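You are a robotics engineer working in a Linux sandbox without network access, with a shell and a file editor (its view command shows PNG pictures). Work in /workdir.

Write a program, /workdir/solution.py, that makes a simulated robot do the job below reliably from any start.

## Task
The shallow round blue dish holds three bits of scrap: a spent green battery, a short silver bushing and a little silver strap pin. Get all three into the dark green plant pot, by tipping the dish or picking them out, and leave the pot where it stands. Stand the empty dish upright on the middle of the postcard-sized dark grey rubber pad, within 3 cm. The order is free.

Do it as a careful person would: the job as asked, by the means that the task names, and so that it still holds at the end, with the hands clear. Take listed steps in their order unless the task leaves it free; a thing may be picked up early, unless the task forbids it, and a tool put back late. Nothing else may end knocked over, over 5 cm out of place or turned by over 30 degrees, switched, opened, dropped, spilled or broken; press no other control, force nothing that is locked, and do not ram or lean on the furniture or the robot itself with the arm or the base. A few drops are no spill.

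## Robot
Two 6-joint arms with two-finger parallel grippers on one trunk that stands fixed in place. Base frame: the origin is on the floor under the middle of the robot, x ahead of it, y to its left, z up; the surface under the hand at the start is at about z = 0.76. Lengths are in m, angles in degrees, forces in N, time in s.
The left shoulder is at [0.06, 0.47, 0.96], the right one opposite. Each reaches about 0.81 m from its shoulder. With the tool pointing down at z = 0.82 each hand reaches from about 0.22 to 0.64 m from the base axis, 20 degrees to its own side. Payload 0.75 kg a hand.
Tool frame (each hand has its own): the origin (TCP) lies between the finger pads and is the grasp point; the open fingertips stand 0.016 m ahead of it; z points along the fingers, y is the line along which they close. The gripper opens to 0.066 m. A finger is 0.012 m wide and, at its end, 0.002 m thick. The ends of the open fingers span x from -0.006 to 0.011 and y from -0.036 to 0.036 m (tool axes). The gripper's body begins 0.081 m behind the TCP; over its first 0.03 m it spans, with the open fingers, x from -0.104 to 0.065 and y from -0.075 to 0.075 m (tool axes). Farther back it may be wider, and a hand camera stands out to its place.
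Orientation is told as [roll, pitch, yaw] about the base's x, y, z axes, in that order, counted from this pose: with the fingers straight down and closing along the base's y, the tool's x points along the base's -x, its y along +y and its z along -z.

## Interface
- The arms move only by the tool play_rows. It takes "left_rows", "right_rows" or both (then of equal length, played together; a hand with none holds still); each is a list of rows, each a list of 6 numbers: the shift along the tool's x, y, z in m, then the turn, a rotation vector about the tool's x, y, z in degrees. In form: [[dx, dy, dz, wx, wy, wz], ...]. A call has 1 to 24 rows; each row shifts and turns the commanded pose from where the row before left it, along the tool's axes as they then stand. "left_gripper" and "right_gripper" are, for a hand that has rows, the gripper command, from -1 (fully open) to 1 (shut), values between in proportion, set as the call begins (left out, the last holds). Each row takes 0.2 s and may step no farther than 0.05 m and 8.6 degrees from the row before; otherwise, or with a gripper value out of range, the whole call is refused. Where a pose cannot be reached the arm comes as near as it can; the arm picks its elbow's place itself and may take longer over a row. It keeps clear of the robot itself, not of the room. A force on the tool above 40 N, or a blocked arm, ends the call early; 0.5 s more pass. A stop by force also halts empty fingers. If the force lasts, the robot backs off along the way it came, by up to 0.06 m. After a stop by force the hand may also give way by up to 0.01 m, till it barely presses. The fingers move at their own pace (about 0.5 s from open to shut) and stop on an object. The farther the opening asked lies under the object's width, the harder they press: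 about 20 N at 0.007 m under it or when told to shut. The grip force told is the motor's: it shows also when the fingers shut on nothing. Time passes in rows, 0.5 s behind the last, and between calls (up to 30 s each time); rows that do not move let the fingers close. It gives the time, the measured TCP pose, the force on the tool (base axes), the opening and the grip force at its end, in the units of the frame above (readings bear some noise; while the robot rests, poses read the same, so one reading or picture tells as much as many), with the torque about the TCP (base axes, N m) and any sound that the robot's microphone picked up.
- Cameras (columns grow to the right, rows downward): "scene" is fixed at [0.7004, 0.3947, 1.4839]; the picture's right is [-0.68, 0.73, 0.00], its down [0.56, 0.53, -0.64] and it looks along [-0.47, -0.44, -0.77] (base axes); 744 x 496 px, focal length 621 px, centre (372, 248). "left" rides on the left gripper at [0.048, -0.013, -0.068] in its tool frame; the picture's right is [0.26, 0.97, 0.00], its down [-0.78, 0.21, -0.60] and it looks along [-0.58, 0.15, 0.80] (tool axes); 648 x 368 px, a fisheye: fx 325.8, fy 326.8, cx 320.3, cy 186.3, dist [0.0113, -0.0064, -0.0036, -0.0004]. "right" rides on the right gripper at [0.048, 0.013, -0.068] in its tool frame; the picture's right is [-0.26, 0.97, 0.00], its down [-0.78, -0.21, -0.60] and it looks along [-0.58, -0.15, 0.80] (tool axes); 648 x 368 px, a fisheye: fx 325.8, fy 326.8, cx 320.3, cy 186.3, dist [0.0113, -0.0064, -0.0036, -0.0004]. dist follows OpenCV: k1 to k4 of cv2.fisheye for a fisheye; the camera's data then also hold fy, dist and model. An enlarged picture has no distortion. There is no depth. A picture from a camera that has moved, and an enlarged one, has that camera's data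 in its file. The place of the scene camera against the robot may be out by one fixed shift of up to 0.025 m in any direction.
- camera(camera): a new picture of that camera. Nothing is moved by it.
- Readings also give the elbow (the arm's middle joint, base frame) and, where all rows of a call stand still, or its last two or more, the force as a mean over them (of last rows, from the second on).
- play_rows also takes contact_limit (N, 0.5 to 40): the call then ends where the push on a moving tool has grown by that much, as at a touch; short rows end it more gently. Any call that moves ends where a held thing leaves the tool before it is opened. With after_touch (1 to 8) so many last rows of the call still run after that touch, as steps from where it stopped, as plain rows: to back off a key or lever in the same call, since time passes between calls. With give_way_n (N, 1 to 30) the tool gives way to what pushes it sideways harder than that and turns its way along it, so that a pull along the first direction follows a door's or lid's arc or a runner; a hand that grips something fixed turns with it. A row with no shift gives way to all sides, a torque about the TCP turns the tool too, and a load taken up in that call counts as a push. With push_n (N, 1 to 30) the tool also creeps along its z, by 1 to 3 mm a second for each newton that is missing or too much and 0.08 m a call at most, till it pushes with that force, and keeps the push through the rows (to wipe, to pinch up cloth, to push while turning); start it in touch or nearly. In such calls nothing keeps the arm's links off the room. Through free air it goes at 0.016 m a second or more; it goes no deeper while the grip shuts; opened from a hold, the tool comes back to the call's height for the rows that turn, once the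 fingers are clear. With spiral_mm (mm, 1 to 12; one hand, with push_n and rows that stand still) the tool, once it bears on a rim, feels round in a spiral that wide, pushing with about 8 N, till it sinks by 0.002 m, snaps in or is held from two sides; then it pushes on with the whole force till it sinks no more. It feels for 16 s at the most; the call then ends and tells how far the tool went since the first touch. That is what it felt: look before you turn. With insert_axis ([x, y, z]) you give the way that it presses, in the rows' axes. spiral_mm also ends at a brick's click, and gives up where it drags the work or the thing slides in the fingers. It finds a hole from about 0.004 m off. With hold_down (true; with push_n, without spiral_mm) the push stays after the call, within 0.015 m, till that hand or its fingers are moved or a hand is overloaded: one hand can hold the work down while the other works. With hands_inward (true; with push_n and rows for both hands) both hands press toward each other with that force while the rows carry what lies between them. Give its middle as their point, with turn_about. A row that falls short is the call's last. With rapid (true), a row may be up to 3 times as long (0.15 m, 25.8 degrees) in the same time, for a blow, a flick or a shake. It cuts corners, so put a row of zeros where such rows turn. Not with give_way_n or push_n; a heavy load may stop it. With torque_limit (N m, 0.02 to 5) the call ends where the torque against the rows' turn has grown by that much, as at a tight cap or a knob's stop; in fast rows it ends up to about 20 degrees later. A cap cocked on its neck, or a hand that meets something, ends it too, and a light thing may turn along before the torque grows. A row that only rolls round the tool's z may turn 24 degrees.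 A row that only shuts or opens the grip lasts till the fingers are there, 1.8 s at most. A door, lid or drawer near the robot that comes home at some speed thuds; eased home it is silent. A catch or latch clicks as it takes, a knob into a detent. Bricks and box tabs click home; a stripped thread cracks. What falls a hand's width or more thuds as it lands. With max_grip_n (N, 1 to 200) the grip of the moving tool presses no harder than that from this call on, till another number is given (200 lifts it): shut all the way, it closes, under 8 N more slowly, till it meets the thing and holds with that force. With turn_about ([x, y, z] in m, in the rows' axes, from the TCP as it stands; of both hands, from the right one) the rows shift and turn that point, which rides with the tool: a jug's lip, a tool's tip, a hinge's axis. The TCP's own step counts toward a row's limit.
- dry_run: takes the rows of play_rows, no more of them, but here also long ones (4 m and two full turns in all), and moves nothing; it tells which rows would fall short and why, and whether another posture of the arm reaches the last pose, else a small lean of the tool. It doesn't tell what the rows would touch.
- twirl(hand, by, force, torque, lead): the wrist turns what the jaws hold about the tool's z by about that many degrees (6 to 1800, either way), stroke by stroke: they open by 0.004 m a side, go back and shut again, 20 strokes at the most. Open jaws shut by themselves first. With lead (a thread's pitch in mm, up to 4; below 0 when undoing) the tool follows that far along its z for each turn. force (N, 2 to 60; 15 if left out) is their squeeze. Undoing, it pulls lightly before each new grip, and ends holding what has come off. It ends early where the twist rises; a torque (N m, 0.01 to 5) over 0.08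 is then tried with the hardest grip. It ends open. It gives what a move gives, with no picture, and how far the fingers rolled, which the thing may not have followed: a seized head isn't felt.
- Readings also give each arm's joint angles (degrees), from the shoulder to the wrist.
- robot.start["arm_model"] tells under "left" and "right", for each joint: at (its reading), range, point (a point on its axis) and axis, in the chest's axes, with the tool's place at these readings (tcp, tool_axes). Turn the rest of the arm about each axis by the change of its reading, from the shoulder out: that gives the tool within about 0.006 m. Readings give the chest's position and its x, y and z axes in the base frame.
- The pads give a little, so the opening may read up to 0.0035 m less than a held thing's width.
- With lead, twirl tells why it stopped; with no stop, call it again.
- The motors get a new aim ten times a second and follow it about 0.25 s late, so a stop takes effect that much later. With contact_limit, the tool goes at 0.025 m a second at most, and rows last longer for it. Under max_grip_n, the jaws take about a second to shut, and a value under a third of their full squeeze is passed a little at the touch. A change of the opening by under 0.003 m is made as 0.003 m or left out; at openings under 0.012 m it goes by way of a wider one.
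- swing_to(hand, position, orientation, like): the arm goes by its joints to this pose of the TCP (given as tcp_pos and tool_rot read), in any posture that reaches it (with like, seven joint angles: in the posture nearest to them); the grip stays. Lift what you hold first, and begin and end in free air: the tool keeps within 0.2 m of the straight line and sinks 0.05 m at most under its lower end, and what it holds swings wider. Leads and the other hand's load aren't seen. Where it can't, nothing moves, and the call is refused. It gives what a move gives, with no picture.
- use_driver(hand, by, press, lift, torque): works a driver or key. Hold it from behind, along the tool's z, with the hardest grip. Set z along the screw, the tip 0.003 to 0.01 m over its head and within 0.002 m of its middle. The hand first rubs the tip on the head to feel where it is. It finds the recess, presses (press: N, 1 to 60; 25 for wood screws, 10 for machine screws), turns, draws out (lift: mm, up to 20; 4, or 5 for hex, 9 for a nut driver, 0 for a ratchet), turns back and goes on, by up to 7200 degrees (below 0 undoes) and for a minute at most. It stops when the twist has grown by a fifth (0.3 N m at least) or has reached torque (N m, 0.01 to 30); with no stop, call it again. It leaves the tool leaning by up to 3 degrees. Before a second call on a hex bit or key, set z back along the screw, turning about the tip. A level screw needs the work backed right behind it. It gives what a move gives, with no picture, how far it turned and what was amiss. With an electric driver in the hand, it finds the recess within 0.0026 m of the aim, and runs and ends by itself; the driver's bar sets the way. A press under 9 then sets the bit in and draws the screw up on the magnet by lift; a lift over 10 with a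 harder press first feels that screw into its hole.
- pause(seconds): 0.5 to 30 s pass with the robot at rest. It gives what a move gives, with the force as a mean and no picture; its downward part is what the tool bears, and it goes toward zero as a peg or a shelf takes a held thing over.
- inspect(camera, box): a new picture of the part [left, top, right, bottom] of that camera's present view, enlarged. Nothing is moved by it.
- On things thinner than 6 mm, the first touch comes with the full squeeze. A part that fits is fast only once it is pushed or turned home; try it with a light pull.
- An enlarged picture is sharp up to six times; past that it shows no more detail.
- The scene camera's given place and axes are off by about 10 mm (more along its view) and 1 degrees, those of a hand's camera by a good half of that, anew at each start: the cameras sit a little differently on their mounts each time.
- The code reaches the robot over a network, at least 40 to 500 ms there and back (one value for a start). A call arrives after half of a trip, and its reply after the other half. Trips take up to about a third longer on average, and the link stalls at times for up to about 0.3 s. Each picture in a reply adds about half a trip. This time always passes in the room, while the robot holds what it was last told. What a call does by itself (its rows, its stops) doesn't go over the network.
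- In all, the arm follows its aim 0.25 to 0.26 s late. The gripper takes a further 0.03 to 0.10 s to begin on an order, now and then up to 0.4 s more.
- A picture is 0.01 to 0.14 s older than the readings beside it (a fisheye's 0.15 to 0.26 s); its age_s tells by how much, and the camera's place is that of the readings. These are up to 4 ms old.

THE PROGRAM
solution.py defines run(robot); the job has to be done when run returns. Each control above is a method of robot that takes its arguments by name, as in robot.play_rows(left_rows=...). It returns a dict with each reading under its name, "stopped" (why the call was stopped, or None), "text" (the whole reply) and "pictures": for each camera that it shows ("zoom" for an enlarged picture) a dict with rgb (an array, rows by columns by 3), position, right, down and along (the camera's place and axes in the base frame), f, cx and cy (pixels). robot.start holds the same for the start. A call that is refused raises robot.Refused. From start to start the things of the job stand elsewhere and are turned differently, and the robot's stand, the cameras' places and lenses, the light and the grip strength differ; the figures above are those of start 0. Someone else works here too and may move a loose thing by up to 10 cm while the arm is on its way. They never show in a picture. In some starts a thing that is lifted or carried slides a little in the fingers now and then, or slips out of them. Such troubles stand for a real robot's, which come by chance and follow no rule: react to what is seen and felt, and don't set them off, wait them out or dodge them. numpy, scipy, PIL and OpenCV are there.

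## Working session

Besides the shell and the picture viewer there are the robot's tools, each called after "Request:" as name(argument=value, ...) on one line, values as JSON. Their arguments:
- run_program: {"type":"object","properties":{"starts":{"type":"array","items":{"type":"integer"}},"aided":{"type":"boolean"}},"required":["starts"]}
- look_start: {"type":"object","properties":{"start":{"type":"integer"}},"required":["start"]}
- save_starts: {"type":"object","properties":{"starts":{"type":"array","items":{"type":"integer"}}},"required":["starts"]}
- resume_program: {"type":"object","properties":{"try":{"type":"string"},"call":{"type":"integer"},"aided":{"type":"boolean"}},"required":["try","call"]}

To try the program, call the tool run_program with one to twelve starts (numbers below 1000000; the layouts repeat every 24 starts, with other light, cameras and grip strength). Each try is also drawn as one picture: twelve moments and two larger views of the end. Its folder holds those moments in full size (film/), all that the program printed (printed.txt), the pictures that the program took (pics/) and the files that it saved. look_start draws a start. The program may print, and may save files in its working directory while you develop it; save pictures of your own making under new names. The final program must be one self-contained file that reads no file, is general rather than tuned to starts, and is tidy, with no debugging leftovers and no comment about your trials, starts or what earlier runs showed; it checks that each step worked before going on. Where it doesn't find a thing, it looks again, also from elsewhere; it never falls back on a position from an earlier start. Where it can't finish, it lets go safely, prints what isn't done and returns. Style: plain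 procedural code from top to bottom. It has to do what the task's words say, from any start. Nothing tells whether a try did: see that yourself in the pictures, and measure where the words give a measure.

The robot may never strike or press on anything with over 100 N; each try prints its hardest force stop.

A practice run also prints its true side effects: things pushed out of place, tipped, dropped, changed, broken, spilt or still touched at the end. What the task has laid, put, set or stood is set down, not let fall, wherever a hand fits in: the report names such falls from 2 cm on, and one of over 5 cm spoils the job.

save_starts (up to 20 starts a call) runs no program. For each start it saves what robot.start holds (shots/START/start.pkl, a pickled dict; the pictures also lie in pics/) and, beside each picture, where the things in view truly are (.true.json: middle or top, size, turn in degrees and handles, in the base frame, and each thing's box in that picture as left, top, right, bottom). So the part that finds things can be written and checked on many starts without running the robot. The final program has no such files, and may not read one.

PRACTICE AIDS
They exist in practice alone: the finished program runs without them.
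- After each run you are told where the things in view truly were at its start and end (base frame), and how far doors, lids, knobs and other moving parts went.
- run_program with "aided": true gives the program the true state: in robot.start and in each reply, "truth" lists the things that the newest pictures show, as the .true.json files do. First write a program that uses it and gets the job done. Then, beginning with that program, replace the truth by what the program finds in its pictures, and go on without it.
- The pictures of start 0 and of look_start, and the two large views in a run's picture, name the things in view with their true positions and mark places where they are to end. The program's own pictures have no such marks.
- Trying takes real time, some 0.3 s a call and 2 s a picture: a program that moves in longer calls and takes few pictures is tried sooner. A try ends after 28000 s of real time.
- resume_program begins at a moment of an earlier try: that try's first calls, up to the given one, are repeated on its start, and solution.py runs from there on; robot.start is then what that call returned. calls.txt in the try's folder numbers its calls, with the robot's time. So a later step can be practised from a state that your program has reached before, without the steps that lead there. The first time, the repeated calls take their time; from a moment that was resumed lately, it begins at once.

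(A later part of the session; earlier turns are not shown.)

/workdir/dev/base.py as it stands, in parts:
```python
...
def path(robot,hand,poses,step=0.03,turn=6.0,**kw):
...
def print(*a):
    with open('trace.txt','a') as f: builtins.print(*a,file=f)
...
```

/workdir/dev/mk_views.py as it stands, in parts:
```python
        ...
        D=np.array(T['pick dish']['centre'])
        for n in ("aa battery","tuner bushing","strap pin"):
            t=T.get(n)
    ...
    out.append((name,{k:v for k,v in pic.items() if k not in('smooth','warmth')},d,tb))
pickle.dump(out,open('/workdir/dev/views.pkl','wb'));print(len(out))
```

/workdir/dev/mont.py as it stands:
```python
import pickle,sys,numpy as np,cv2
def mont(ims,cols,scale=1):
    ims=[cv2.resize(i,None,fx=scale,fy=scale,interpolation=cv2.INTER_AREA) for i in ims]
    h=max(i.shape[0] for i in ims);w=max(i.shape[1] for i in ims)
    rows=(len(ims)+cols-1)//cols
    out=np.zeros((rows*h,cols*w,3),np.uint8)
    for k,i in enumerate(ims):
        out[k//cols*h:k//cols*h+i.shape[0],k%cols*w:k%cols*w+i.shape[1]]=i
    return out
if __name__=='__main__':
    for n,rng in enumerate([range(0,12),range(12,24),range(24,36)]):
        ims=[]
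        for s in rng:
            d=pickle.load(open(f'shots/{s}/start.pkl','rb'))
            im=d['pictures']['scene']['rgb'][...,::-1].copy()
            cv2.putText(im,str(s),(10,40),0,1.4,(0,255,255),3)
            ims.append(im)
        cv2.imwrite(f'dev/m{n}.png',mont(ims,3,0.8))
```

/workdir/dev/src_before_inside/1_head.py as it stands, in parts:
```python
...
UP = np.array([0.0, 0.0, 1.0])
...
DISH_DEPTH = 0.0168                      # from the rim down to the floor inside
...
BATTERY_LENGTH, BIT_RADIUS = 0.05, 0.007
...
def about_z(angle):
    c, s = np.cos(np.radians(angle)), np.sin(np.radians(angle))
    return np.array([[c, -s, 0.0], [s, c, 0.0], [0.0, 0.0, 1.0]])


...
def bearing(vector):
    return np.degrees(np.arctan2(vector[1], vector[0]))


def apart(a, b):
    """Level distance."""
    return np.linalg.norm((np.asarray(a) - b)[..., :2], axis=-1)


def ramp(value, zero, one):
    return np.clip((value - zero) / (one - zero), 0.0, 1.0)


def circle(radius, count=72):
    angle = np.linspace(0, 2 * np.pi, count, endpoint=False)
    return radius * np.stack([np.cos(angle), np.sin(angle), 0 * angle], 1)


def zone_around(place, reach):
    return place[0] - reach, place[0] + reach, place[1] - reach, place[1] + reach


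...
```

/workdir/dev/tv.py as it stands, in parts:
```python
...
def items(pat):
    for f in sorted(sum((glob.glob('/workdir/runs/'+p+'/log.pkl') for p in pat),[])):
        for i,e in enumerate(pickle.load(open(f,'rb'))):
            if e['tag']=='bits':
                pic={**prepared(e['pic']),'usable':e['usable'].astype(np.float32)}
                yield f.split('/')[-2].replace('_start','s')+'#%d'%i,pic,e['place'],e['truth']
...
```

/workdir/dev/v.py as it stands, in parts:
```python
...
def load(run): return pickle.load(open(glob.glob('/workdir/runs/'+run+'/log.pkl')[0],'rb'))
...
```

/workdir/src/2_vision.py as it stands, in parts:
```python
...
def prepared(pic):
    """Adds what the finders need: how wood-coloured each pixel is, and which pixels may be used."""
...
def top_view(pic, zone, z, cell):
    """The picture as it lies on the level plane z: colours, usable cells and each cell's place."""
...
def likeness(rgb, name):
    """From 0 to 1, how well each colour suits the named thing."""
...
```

View /workdir/dev/a.png

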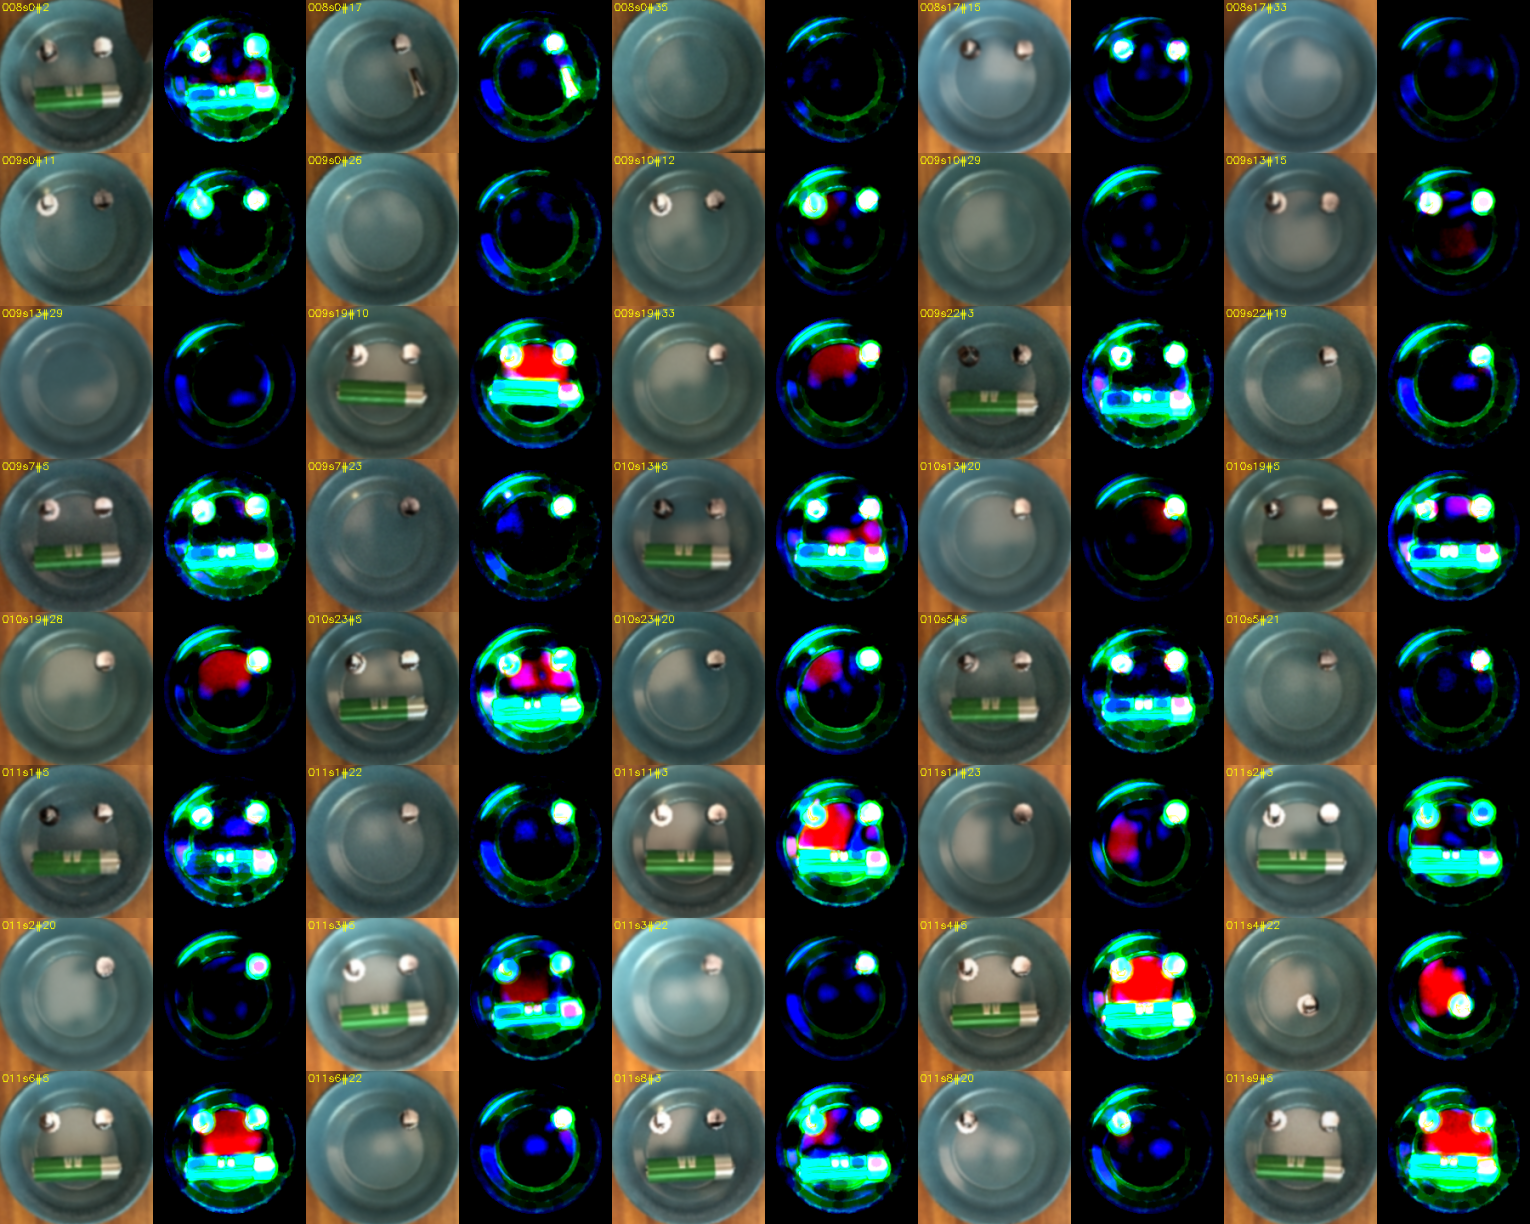

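```bash
cd /workdir; cat > src/3_bits.py <<'E'


def blob_of(weight, places):
    """The middle of the weighted cells, the level direction of their length, and their spread along and across it."""
    weight, places = weight[weight > 0], places[weight > 0]
    spread, directions = np.linalg.eigh(np.cov(places[:, :2].T, aweights=weight, bias=True))
    return weight @ places / weight.sum(), np.append(directions[:, 1], 0.0), np.sqrt(np.maximum(spread[::-1], 0))


def glitter(rgb, inside):
    """How hard the edges in each cell are, and how much the cells around it hold hard edges of every direction.

    Chrome mirrors the room in small, hard patches, while the sheen on glaze or wood is soft or runs one way.
    """
    logs = np.log(rgb + 0.25 * rgb[inside].mean())
    across, along = np.gradient(logs, axis=(0, 1))
    steepness = np.sqrt((across ** 2 + along ** 2).mean(-1))
    hard = ramp(steepness, 0.015, 0.05) * inside
    weight = hard / (steepness ** 2 + 1e-9)
    xx, xy, yy = [cv2.GaussianBlur(weight * (a * b).mean(-1), (0, 0), 7)
                  for a, b in ((across, across), (across, along), (along, along))]
    return hard, xx + yy - np.hypot(xx - yy, 2 * xy)


def find_bits(pic, dish):
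    """The bits in a picture from above the dish: where each lies on its floor, and half its length as a vector."""
    rgb, usable, places = top_view(pic, zone_around(dish, 0.05), dish[2] - DISH_DEPTH + BIT_RADIUS, 0.0005)
    inside = usable & (apart(places, dish) < 0.039)
    places = places - BIT_RADIUS * UP
    glaze = cv2.medianBlur(rgb.astype(np.uint8), 41)
    unlike = ramp(np.abs(rgb - glaze).max(-1) / rgb[inside].mean(), 0.1, 0.3) * inside
    bits = []

    green = (likeness(rgb, "battery") > 0.5) & inside
    green = cv2.morphologyEx(green.astype(np.uint8), cv2.MORPH_OPEN, np.ones((5, 5), np.uint8))
    if green.sum() > 400:
        middle, direction, _ = blob_of(green, places)
        along, across = np.moveaxis((places - middle) @ about_z(bearing(direction))[:, :2], -1, 0)
        ends = np.percentile(along[green > 0], [1, 99])
        caps = [(rgb.min(-1) * unlike)[(np.abs(along - end) < 0.004) & (np.abs(across) < 0.004)].mean()
                for end in ends + [-0.005, 0.005]]
        shift = ends[0] + BATTERY_LENGTH / 2 if caps[1] > caps[0] else ends[1] - BATTERY_LENGTH / 2
        bits.append({"place": middle + shift * direction, "half": direction * (BATTERY_LENGTH / 2 - BIT_RADIUS)})
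        inside &= (np.abs(along - shift) > BATTERY_LENGTH / 2 + 0.004) | (np.abs(across) > BIT_RADIUS + 0.003)

    hard, score = glitter(rgb, inside)
    solid = cv2.morphologyEx(hard, cv2.MORPH_CLOSE, cv2.getStructuringElement(cv2.MORPH_ELLIPSE, (11, 11)))
    solid = cv2.morphologyEx(solid, cv2.MORPH_OPEN, cv2.getStructuringElement(cv2.MORPH_ELLIPSE, (13, 13)))
    solid = ramp(solid, 0.4, 0.8) + 1e-6
    while len(bits) < 4 and score.max() > 0.05:
        s = score.max()
        middle = places[np.unravel_index(np.argmax(score), score.shape)]
        score[apart(places, middle) < 0.008] = 0
        for _ in range(3):
            middle, direction, spread = blob_of(solid * (apart(places, middle) < 0.0105), places)
        bits.append({"place": middle, "half": direction * 0, "score": s, "spread": spread, "dir": direction})
        score[apart(places, middle) < 0.012] = 0
    return bits
E
cat > dev/t_bits.py <<'E'
import sys;sys.path.insert(0,'/workdir/dev')
from v import *
np.set_printoptions(suppress=True,precision=2,linewidth=200)
V=pickle.load(open('dev/views.pkl','rb'));ims=[];err={};fp=[];tp=[]
for name,pic,d,tb in V:
    pic={**prepared(pic),'usable':pic['usable']}
    bits=find_bits(pic,d);used=set();bad=False
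    for n,o,t in tb:
        ds=[np.linalg.norm((b['place']-d)[:2]-o) for b in bits]
        if not ds or min(ds)>0.007: print(name,'MISSED',n);bad=True;continue
        i=int(np.argmin(ds));used.add(i);b=bits[i];e=((b['place']-d)[:2]-o)*1000
        err.setdefault(n,[]).append(e)
        if 'score' in b: tp.append(b['score'])
        lying=n!='aa battery' and t['tilt']>30
        if np.linalg.norm(e)>2.5 or lying or 'spread' in b and b['spread'][0]>1.25*b['spread'][1] or (n=='aa battery')!=(np.linalg.norm(b['half'])>0.015) or not lying and n!='aa battery' and b['half'].any(): print(name,n,e,b.get('score'),b.get('spread',np.zeros(1))*1000,'tilt',t['tilt'],t['yaw'],b['half']*1000);bad=True
    for i,b in enumerate(bits):
        if i not in used:
            fp.append(b.get('score',9))
            if 'score' not in b: print(name,'FALSE',b);bad=True
    if bad:
        rgb,us,pl=top_view(pic,zone_around(d,0.045),d[2]-DISH_DEPTH+0.007,0.0004);im=rgb[:225,:225,::-1].astype(np.uint8).copy()
        px=lambda o:(int(o[1]/0.0004+112.5),int(o[0]/0.0004+112.5))
        for b in bits:
            if b.get('score',1)>0.2: cv2.line(im,px(b['place']-d-b['half']),px(b['place']-d+b['half']),(0,0,255),3)
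        for n,o,t in tb: cv2.circle(im,px(o),2,(0,255,0),-1)
        cv2.putText(im,name,(2,12),0,0.4,(0,255,255),1);ims.append(im)
for n,e in err.items(): e=np.array(e);print(n,len(e),e.mean(0),e.std(0),np.abs(e).max(0))
print('true',np.sort(tp)[:10],'false',np.sort(fp)[::-1][:10])
if ims: cv2.imwrite('dev/a.png',mont(ims[:30],6,1))
E
python dev/t_bits.py
```

```text
008s0#17 tuner bushing [-0.76  2.42] 0.47704712 [5.01 3.95] tilt 100 -102.0 [-0. -0.  0.]
008s0#27 strap pin [-0.62 -2.89] 0.7271136 [4.07 3.42] tilt 0 -83.0 [-0.  0.  0.]
009s0#3 tuner bushing [-1.08 -2.34] 0.49048328 [4.84 4.45] tilt 0 -90.0 [-0. -0.  0.]
009s0#11 tuner bushing [-1.42 -2.72] 0.76954085 [5.22 4.67] tilt 0 -90.0 [-0. -0.  0.]
009s22#3 strap pin [0.67 0.24] 0.7129985 [4.53 3.49] tilt 0 -90.0 [-0. -0.  0.]
009s7#5 strap pin [-1.22 -0.84] 0.620008 [4.7  3.68] tilt 0 -90.0 [-0. -0.  0.]
010s23#13 strap pin [-0.37 -2.93] 0.85301954 [5.3  3.58] tilt 0 -90.0 [-0.  0.  0.]
010s23#20 strap pin [-0.62 -2.68] 0.7634277 [5.36 3.44] tilt 0 -90.0 [-0.  0.  0.]
011s1#5 tuner bushing [-1.49 -2.2 ] 0.85527617 [5.34 4.11] tilt 0 -90.0 [-0. -0.  0.]
011s2#3 strap pin [ 3.68 -1.34] 0.5725153 [3.46 2.23] tilt 0 -90.0 [0. 0. 0.]
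011s3#5 tuner bushing [-1.21 -2.19] 0.64133114 [5.2  4.64] tilt 0 -90.0 [-0. -0.  0.]
011s3#14 tuner bushing [-0.63 -2.32] 0.1581224 [5.21 4.12] tilt 0 -90.0 [-0. -0.  0.]
011s8#3 tuner bushing [-1.57 -2.04] 0.6353845 [5.1  4.65] tilt 0 -90.0 [-0. -0.  0.]
011s8#3 strap pin [-1.23 -2.44] 0.7929639 [5.13 3.49] tilt 0 -90.0 [0. 0. 0.]
011s9#5 strap pin [ 4.34 -0.63] 0.5505359 [2.76 1.68] tilt 0 -90.0 [0. 0. 0.]
011s9#14 tuner bushing [-2.6  0.1] 0.1789273 [4.95 4.3 ] tilt 0 -90.0 [-0. -0.  0.]
011s9#14 strap pin [ 2.98 -0.49] 0.2889094 [4.19 2.54] tilt 0 -90.0 [-0. -0.  0.]
aa battery 21 [ 1.   -0.08] [0.17 0.65] [1.2  1.24]
tuner bushing 47 [-1.29 -0.76] [0.65 1.03] [2.6  2.72]
strap pin 59 [-0.22 -0.61] [1.1  0.91] [4.34 2.93]
true [0.1  0.1  0.1  0.11 0.13 0.13 0.13 0.14 0.16 0.16] false [0.88 0.87 0.86 0.85 0.82 0.81 0.81 0.81 0.81 0.81]
```

```bash
cd /workdir; python - <<'E'
p='src/3_bits.py'; s=open(p).read()
i=s.index('    hard, score = glitter(rgb, inside)')
s=s[:i]+'''    while len(bits) < 4:
        hard, score = glitter(rgb, inside)
        s = score.max()
        if s < 0.05:
            break
        disc = lambda n: cv2.getStructuringElement(cv2.MORPH_ELLIPSE, (n, n))
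        import os
        mode = os.environ.get("M", "a")
        warm = (2 * rgb[..., 0] - rgb[..., 1] - rgb[..., 2]) / rgb.sum(-1).clip(60)
        warm = ramp(warm - np.median(warm[inside]), 0.1, 0.2).astype(np.float32)
        closed = cv2.morphologyEx(hard, cv2.MORPH_CLOSE, disc(21))
        solid = {"a": closed, "b": unlike * closed, "c": np.maximum(unlike, warm) * closed, "d": unlike, "e": warm * closed}[mode].astype(np.float32)
        solid = cv2.morphologyEx(cv2.morphologyEx(solid * inside, cv2.MORPH_CLOSE, disc(7)), cv2.MORPH_OPEN, disc(int(os.environ.get("O", 11))))
        solid = ramp(solid, 0.4, 0.8) + 1e-6
        middle = peak = places[np.unravel_index(np.argmax(score), score.shape)]
        for _ in range(3):
            middle, direction, spread = blob_of(solid * (apart(places, middle) < 0.0105), places)
        bits.append({"place": middle, "half": direction * 0, "score": s, "spread": spread, "dir": direction})
        inside &= (apart(places, middle) > 0.0105) & (apart(places, peak) > 0.005)
    return bits
'''
open(p,'w').write(s)
E
for m in a b c d e; do for o in 7 11; do echo M=$m O=$o; M=$m O=$o python dev/t_bits.py | tail -3; done; done
```

```text
M=a O=7
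tuner bushing 47 [-2.18 -0.87] [2.01 1.39] [5.86 4.66]
strap pin 59 [-0.13 -0.55] [1.04 1.34] [3.13 3.52]
true [0.48 0.55 0.58 0.58 0.58 0.61 0.62 0.62 0.62 0.62] false [0.45 0.4  0.36 0.34 0.33 0.32 0.32 0.31 0.31 0.3 ]
M=a O=11
tuner bushing 47 [-1.97 -0.84] [2.21 1.42] [5.49 4.76]
strap pin 59 [-0.2  -0.57] [1.02 1.3 ] [3.16 3.52]
true [0.18 0.48 0.55 0.58 0.58 0.58 0.61 0.62 0.62 0.62] false [0.78 0.45 0.4  0.36 0.34 0.33 0.32 0.32 0.31 0.31]
M=b O=7
tuner bushing 47 [-0.59 -0.78] [0.78 1.22] [2.15 3.59]
strap pin 59 [-0.49 -0.47] [0.72 0.8 ] [2.44 2.66]
true [0.48 0.55 0.58 0.58 0.58 0.61 0.62 0.62 0.62 0.62] false [0.45 0.43 0.4  0.35 0.34 0.33 0.33 0.32 0.32 0.3 ]
M=b O=11
tuner bushing 47 [-0.31 -0.62] [0.69 1.2 ] [1.6  3.57]
strap pin 59 [-0.54 -0.43] [0.7 0.8] [2.7  2.66]
true [0.48 0.55 0.58 0.58 0.58 0.61 0.62 0.62 0.62 0.62] false [0.45 0.43 0.4  0.35 0.35 0.33 0.33 0.32 0.32 0.3 ]
M=c O=7
tuner bushing 47 [-0.35 -0.42] [0.9  1.23] [2.49 3.33]
strap pin 59 [-0.37 -0.63] [0.76 0.77] [2.08 2.6 ]
true [0.48 0.55 0.58 0.58 0.58 0.61 0.62 0.62 0.62 0.62] false [0.45 0.43 0.4  0.35 0.34 0.33 0.33 0.32 0.31 0.3 ]
M=c O=11
tuner bushing 47 [-0.13 -0.31] [0.8  1.19] [2.44 3.24]
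strap pin 59 [-0.41 -0.59] [0.74 0.76] [2.09 2.6 ]
true [0.48 0.55 0.58 0.58 0.58 0.61 0.62 0.62 0.62 0.62] false [0.45 0.43 0.4  0.35 0.35 0.33 0.33 0.32 0.31 0.3 ]
M=d O=7
tuner bushing 47 [-0.55 -0.66] [0.91 1.3 ] [2.77 3.6 ]
strap pin 59 [-0.23 -0.82] [1.13 1.03] [3.28 3.35]
true [0.48 0.55 0.58 0.58 0.58 0.61 0.62 0.62 0.62 0.62] false [0.45 0.43 0.4  0.35 0.34 0.33 0.33 0.32 0.31 0.31]
M=d O=11
tuner bushing 47 [-0.29 -0.54] [0.82 1.29] [2.99 3.59]
strap pin 59 [-0.3  -0.71] [1.1  1.04] [3.3  3.35]
true [0.48 0.55 0.58 0.58 0.58 0.61 0.62 0.62 0.62 0.62] false [0.45 0.43 0.4  0.35 0.35 0.33 0.33 0.32 0.32 0.31]
M=e O=7
tuner bushing 47 [1.12 0.4 ] [1.18 0.8 ] [5.3  2.11]
strap pin 59 [-0.6  -0.33] [0.97 0.77] [2.58 2.43]
true [0.48 0.55 0.58 0.58 0.58 0.61 0.62 0.62 0.62 0.62] false [0.48 0.45 0.4  0.37 0.35 0.34 0.33 0.32 0.31 0.31]
M=e O=11
tuner bushing 47 [1.27 0.47] [1.33 0.73] [5.9 2.1]
strap pin 59 [-0.65 -0.31] [1.02 0.8 ] [3.59 2.42]
true [0.48 0.55 0.58 0.58 0.58 0.61 0.62 0.62 0.62 0.62] false [0.5  0.45 0.4  0.37 0.35 0.34 0.33 0.32 0.31 0.31]
```

```bash
cd /workdir; cat > src/3_bits.py <<'E'


def blob_of(weight, places):
    """The middle of the weighted cells, the level direction of their length, and their spread along and across it."""
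    weight, places = weight[weight > 0], places[weight > 0]
    spread, directions = np.linalg.eigh(np.cov(places[:, :2].T, aweights=weight, bias=True))
    return weight @ places / weight.sum(), np.append(directions[:, 1], 0.0), np.sqrt(np.maximum(spread[::-1], 0))


def smoothed(mask, close, least):
    """The mask with gaps of up to close cells filled, and without what is narrower than least cells."""
    for operation, size in ((cv2.MORPH_CLOSE, close), (cv2.MORPH_OPEN, least)):
        mask = cv2.morphologyEx(mask.astype(np.float32), operation, cv2.getStructuringElement(cv2.MORPH_ELLIPSE, (size, size)))
    return mask

import os
P = eval(os.environ.get("P", "(0.04,0.09,8,0.25)"))
def glitter(rgb, inside):
    """How hard the edges in each cell are, and how much the cells around it hold hard edges of every direction.

    Chrome mirrors the room in small, hard patches, while the sheen on glaze or wood is soft or runs one way.
    """
    across, along = np.gradient(np.log(rgb + P[3] * rgb.mean()), axis=(0, 1))
    steepness = np.sqrt((across ** 2 + along ** 2).mean(-1))
    weight = ramp(steepness, P[0], P[1]) * inside / (steepness ** 2 + 1e-9)
    xx, xy, yy = [cv2.GaussianBlur(weight * (a * b).mean(-1), (0, 0), P[2])
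                  for a, b in ((across, across), (across, along), (along, along))]
    return ramp(steepness, 0.015, 0.05) * inside, xx + yy - np.hypot(xx - yy, 2 * xy)


def find_bits(pic, dish):
    """The bits in a picture from above the dish: where each lies on its floor, and half its length as a vector."""
    rgb, usable, places = top_view(pic, zone_around(dish, 0.05), dish[2] - DISH_DEPTH + BIT_RADIUS, 0.0005)
    inside = usable & (apart(places, dish) < 0.039)
    places = places - BIT_RADIUS * UP
    glaze = cv2.medianBlur(rgb.astype(np.uint8), 41)
    unlike = ramp(np.abs(rgb - glaze).max(-1) / rgb[inside].mean(), 0.1, 0.3) * inside
    warmth = (2 * rgb[..., 0] - rgb[..., 1] - rgb[..., 2]) / rgb.sum(-1).clip(60)
    foreign = np.maximum(unlike, ramp(warmth - np.median(warmth[inside]), 0.1, 0.2))
    bits = []

    green = smoothed((likeness(rgb, "battery") > 0.5) & inside, 1, 5)
    if green.sum() > 400:
        middle, direction, _ = blob_of(green, places)
        along, across = np.moveaxis((places - middle) @ about_z(bearing(direction))[:, :2], -1, 0)
        ends = np.percentile(along[green > 0], [1, 99])
        caps = [(rgb.min(-1) * unlike)[(np.abs(along - end) < 0.004) & (np.abs(across) < 0.004)].mean()
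                for end in ends + [-0.005, 0.005]]
        shift = ends[0] + BATTERY_LENGTH / 2 if caps[1] > caps[0] else ends[1] - BATTERY_LENGTH / 2
        bits.append({"place": middle + shift * direction, "half": direction * (BATTERY_LENGTH / 2 - BIT_RADIUS)})
        inside &= (np.abs(along - shift) > BATTERY_LENGTH / 2 + 0.004) | (np.abs(across) > BIT_RADIUS + 0.003)

    while len(bits) < 4:
        hard, score = glitter(rgb, inside)
        s = score.max()
        if s < 0.002:
            break
        solid = ramp(smoothed(foreign * smoothed(hard, 21, 1) * inside, 7, 11), 0.4, 0.8) + 1e-6
        middle = peak = places[np.unravel_index(np.argmax(score), score.shape)]
        for _ in range(3):
            middle, direction, spread = blob_of(solid * (apart(places, middle) < 0.0105), places)
        bits.append({"place": middle, "half": direction * 0, "score": s, "spread": spread, "dir": direction})
        inside &= (apart(places, middle) > 0.0105) & (apart(places, peak) > 0.005)
    return bits
E
for p in "(0.03,0.06,8,0.25)" "(0.03,0.09,8,0.25)" "(0.04,0.09,8,0.25)" "(0.05,0.12,8,0.25)" "(0.03,0.09,10,0.25)" "(0.03,0.09,10,0.1)" "(0.02,0.06,10,0.6)"; do echo $p; P=$p python dev/t_bits.py | tail -3 | sed 's/^/   /' ; done
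```

```text
(0.03,0.06,8,0.25)
   tuner bushing 47 [-0.12 -0.31] [0.83 1.19] [2.87 3.24]
   strap pin 59 [-0.41 -0.59] [0.73 0.75] [2.09 2.6 ]
   true [0.34 0.43 0.45 0.46 0.46 0.47 0.47 0.48 0.49 0.5 ] false [0.28 0.2  0.2  0.19 0.19 0.15 0.15 0.12 0.12 0.12]
(0.03,0.09,8,0.25)
   tuner bushing 47 [-0.13 -0.31] [0.83 1.19] [2.87 3.24]
   strap pin 59 [-0.41 -0.59] [0.73 0.75] [2.09 2.6 ]
   true [0.31 0.38 0.38 0.39 0.4  0.4  0.41 0.41 0.41 0.41] false [0.23 0.15 0.14 0.13 0.1  0.08 0.08 0.06 0.06 0.06]
(0.04,0.09,8,0.25)
   tuner bushing 47 [-0.13 -0.31] [0.83 1.19] [2.87 3.24]
   strap pin 59 [-0.41 -0.59] [0.73 0.75] [2.09 2.6 ]
   true [0.29 0.34 0.35 0.36 0.37 0.37 0.38 0.38 0.38 0.39] false [0.2  0.14 0.12 0.11 0.06 0.06 0.05 0.04 0.04 0.04]
(0.05,0.12,8,0.25)
   tuner bushing 47 [-0.12 -0.31] [0.83 1.19] [2.87 3.24]
   strap pin 59 [-0.41 -0.59] [0.73 0.75] [2.09 2.6 ]
   true [0.23 0.25 0.26 0.27 0.28 0.28 0.29 0.3  0.3  0.3 ] false [0.12 0.08 0.07 0.05 0.03 0.02 0.02 0.02 0.02 0.02]
(0.03,0.09,10,0.25)
   tuner bushing 47 [-0.14 -0.32] [0.78 1.18] [2.21 3.22]
   strap pin 59 [-0.41 -0.59] [0.73 0.75] [2.09 2.6 ]
   true [0.23 0.33 0.33 0.33 0.34 0.34 0.35 0.35 0.35 0.35] false [0.16 0.11 0.1  0.08 0.08 0.07 0.06 0.06 0.05 0.05]
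(0.03,0.09,10,0.1)
   tuner bushing 47 [-0.11 -0.26] [0.83 1.21] [2.52 3.23]
   strap pin 59 [-0.34 -0.64] [0.8  0.77] [2.1  2.85]
   true [0.26 0.36 0.36 0.36 0.36 0.37 0.37 0.38 0.38 0.38] false [0.18 0.13 0.12 0.11 0.1  0.09 0.09 0.08 0.08 0.07]
(0.02,0.06,10,0.6)
   tuner bushing 47 [-0.24 -0.43] [0.7  1.17] [1.67 3.14]
   strap pin 59 [-0.5  -0.49] [0.66 0.71] [2.15 2.6 ]
   true [0.24 0.37 0.37 0.38 0.38 0.38 0.39 0.4  0.4  0.4 ] false [0.2  0.16 0.14 0.12 0.12 0.12 0.11 0.1  0.1  0.08]
```

```bash
cd /workdir; sed -i "s/fp.append(b.get('score',9))/fp.append(b.get('score',9))\n            if b.get('score',0)>0.05: print(name,'false',b['score'],(b['place']-d)*1000,len(tb));bad=True/; s/b.get('score',1)>0.2/b.get('score',1)>0.05/; s/if np.linalg.norm(e)>2.5 or/if b.get('score',1)<0.33 or np.linalg.norm(e)>2.5 or/" dev/t_bits.py; python dev/t_bits.py
```

```text
008s0#2 tuner bushing [-0.31 -2.58] 0.4791531 [4.65 3.22] tilt 0 -90.0 [-0. -0.  0.]
008s0#17 tuner bushing [-1.34 -0.35] 0.29132706 [5.02 1.97] tilt 100 -102.0 [-0. -0.  0.]
008s0#17 strap pin [ 0.55 -1.72] 0.5033897 [4.33 2.94] tilt 0 -83.0 [-0. -0.  0.]
008s0#27 strap pin [-0.73 -2.6 ] 0.45527703 [3.35 2.75] tilt 0 -83.0 [-0.  0.  0.]
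008s17#6 tuner bushing [-1.25  0.18] 0.47000378 [4.73 3.05] tilt 0 -90.0 [0. 0. 0.]
009s0#3 tuner bushing [-0.4  -2.79] 0.44687107 [4.79 3.38] tilt 0 -90.0 [0. 0. 0.]
009s0#11 tuner bushing [-0.92 -3.24] 0.5674819 [5.28 4.03] tilt 0 -90.0 [-0. -0.  0.]
009s10#12 strap pin [-1.05 -1.2 ] 0.46874174 [3.68 2.86] tilt 0 -90.0 [-0.  0.  0.]
009s19#5 tuner bushing [-1.21 -0.77] 0.7116031 [4.33 3.32] tilt 0 -90.0 [-0. -0.  0.]
009s7#23 false 0.20412022 [-26.28 -17.88 -16.8 ] 1
009s7#30 false 0.062145293 [-28.55 -18.09 -16.8 ] 0
010s13#13 strap pin [0.12 0.06] 0.40121716 [3.79 3.  ] tilt 0 -89.0 [-0.  0.  0.]
010s23#5 strap pin [ 0.17 -0.98] 0.45982912 [4.55 3.46] tilt 0 -90.0 [-0. -0.  0.]
010s23#5 false 0.060302496 [  1.95 -29.85 -16.8 ] 3
010s23#13 strap pin [-0.14 -2.46] 0.6021327 [4.61 2.98] tilt 0 -90.0 [-0.  0.  0.]
010s23#20 strap pin [-0.52 -2.24] 0.45619842 [4.66 2.96] tilt 0 -90.0 [-0.  0.  0.]
010s23#20 false 0.12272027 [-25.71 -20.33 -16.8 ] 1
010s23#27 false 0.13654365 [-24.51 -19.74 -16.8 ] 0
010s5#5 tuner bushing [-0.18 -0.18] 0.6493466 [4.26 3.19] tilt 0 -90.0 [0. 0. 0.]
010s5#14 tuner bushing [-0.49 -1.15] 0.56900275 [4.76 3.56] tilt 0 -90.0 [0. 0. 0.]
011s1#14 tuner bushing [-0.51 -0.09] 0.48038793 [4.59 3.38] tilt 0 -90.0 [-0. -0.  0.]
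011s11#3 strap pin [ 1.7  -0.03] 0.5531923 [4.89 3.53] tilt 0 -90.0 [-0. -0.  0.]
011s11#15 tuner bushing [-1.1  -1.55] 0.6251731 [4.95 3.66] tilt 0 -90.0 [-0. -0.  0.]
011s3#5 tuner bushing [ 0.54 -2.67] 0.415921 [4.7  3.62] tilt 0 -90.0 [0. 0. 0.]
011s3#5 strap pin [-2.09 -1.5 ] 0.36257434 [3.49 2.9 ] tilt 0 -90.0 [-0.  0.  0.]
011s3#14 tuner bushing [ 0.03 -2.65] 0.34294683 [4.85 3.42] tilt 0 -90.0 [0. 0. 0.]
011s6#5 tuner bushing [-0.85 -0.8 ] 0.4613933 [4.92 3.42] tilt 0 -90.0 [-0. -0.  0.]
011s6#14 tuner bushing [-0.7  -1.25] 0.45466417 [4.94 3.6 ] tilt 0 -90.0 [-0. -0.  0.]
011s8#3 tuner bushing [2.87 0.77] 0.44598204 [5.43 4.66] tilt 0 -90.0 [-0. -0.  0.]
011s8#3 false 0.10569291 [-26.73 -19.37 -16.8 ] 3
aa battery 21 [ 1.   -0.11] [0.16 0.65] [1.2 1.3]
tuner bushing 47 [-0.13 -0.31] [0.83 1.19] [2.87 3.24]
strap pin 59 [-0.41 -0.59] [0.73 0.75] [2.09 2.6 ]
true [0.29 0.34 0.35 0.36 0.37 0.37 0.38 0.38 0.38 0.39] false [0.2  0.14 0.12 0.11 0.06 0.06 0.05 0.04 0.04 0.04]
```

View /workdir/dev/a.png

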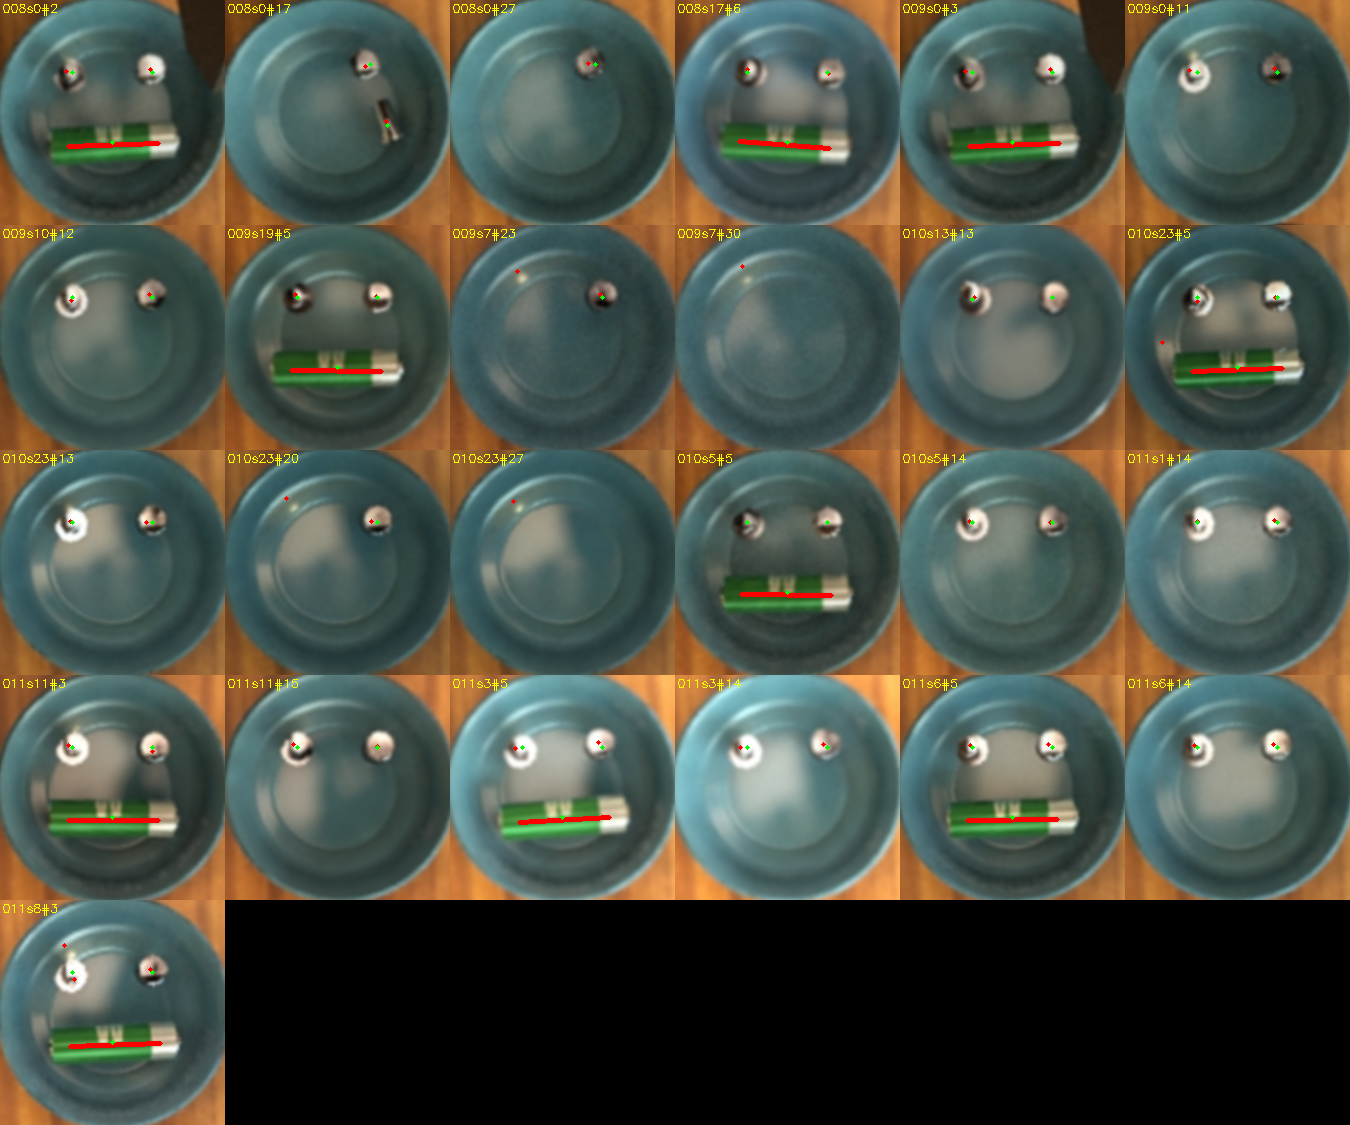

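```bash
cd /workdir; grep -h "STOP" runs/*/trace.txt | sed -E 's/^ *[0-9.]+ //' | cut -c1-330 | sort | uniq -c | sort -rn | head; grep -h -A3 "STOP" runs/00[89]*/trace.txt | cut -c1-200 | head -30; python - <<'E'
p='/workdir/src/3_bits.py'; s=open(p).read()
s=s.replace('''    warmth = (2 * rgb[..., 0] - rgb[..., 1] - rgb[..., 2]) / rgb.sum(-1).clip(60)
    foreign = np.maximum(unlike, ramp(warmth - np.median(warmth[inside]), 0.1, 0.2))
''','''    tint = [(colour @ [2.0, -1.0, -1.0]) / colour.sum(-1).clip(60) for colour in (rgb, glaze.astype(float))]
    foreign = np.maximum(unlike, ramp(np.abs(tint[0] - tint[1]), 0.1, 0.2))
''')
s=s.replace('''"spread": spread,''','''"spread": spread, "area": (solid * (apart(places, middle) < 0.0105)).sum() / 4, "dark": (ramp((glaze - rgb).mean(-1) / rgb.mean(), 0.1, 0.25) * inside * (apart(places, middle) < 0.009)).sum() / 4,''')
open(p,'w').write(s)
p='/workdir/dev/t_bits.py'; s=open(p).read()
s=s.replace("if 'score' in b: tp.append(b['score'])","if 'score' in b: tp.append(b['score']);A.append([b['score'],b['area'],b['dark']])").replace("fp=[];","fp=[];A=[];").replace("'false',b['score'],","'false',b['score'],b['area'],b['dark'],")
s+="\nA=np.array(A);print(np.sort(A,0)[:8].T)"
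open(p,'w').write(s)
E
python dev/t_bits.py | grep -vE "tilt 0"
```

```text
      1 STOP stopped in row 9 (left hand): the held thing left the tool; the commanded pose is now the measured one
      1 STOP stopped in row 6 (left hand): the force on the tool passed its limit at 40 N (the readings are from after the stop); the commanded pose is now the measured one
      1 STOP stopped in row 4 (left hand): the held thing left the tool; the commanded pose is now the measured one
      1   go l [0.483 0.165 0.93 ] err [  1.1   3.1 -63.6] deg [ 1.   0.2 -0.4] q [-38.  48.  58.   7.  73. 100.] st 0.530 F [5.7, -4.6, 3.1] w 0.0 STOPPED
 168.2 STOP stopped in row 9 (left hand): the held thing left the tool; the commanded pose is now the measured one
 168.2   go l [0.483 0.165 0.93 ] err [  1.1   3.1 -63.6] deg [ 1.   0.2 -0.4] q [-38.  48.  58.   7.  73. 100.] st 0.530 F [5.7, -4.6, 3.1] w 0.0 STOPPED
 168.2 drop_in_pot -> False
 170.1   grip 0.066 -> 0.0659
 172.7   go l [0.484 0.168 0.93 ] err [ 1.2  2.3 -0.7] deg [ 0.7 -0.1 -0.4] q [-38.  46.  50.   7.  83. 102.] st 0.548 F [-1.4, 1.6, -9.6] w 0.0659 
008s0#17 tuner bushing [1.01 0.47] 0.29132706 [4.2  1.84] tilt 100 -102.0 [-0. -0.  0.]
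008s0#17 false 0.111156 0.00034275 3.7327824 [ -6.01  18.99 -16.8 ] 2
009s7#23 false 0.20412022 74.506424 12.699665 [-26.15 -17.93 -16.8 ] 1
009s7#30 false 0.062145293 52.895508 19.717068 [-28.58 -18.08 -16.8 ] 0
010s23#5 false 0.060319357 32.795048 15.037092 [  1.96 -29.87 -16.8 ] 3
010s23#20 false 0.12272027 32.29555 26.007427 [-27.1  -21.43 -16.8 ] 1
010s23#27 false 0.13654365 6.4407268 22.544693 [-26.5  -22.05 -16.8 ] 0
aa battery 21 [ 1.   -0.11] [0.16 0.65] [1.2 1.3]
tuner bushing 47 [-0.3  -0.62] [0.69 1.19] [1.59 3.57]
strap pin 59 [-0.56 -0.4 ] [0.68 0.78] [2.67 2.54]
true [0.29 0.34 0.35 0.36 0.37 0.37 0.38 0.38 0.38 0.39] false [0.2  0.14 0.12 0.11 0.06 0.06 0.05 0.04 0.04 0.04]
[[  0.29   0.34   0.35   0.36   0.37   0.37   0.38   0.38]
 [ 58.52 109.65 114.93 115.33 115.64 116.4  117.15 117.6 ]
 [ 13.98  17.15  19.22  21.02  21.4   22.85  23.04  23.1 ]]
```

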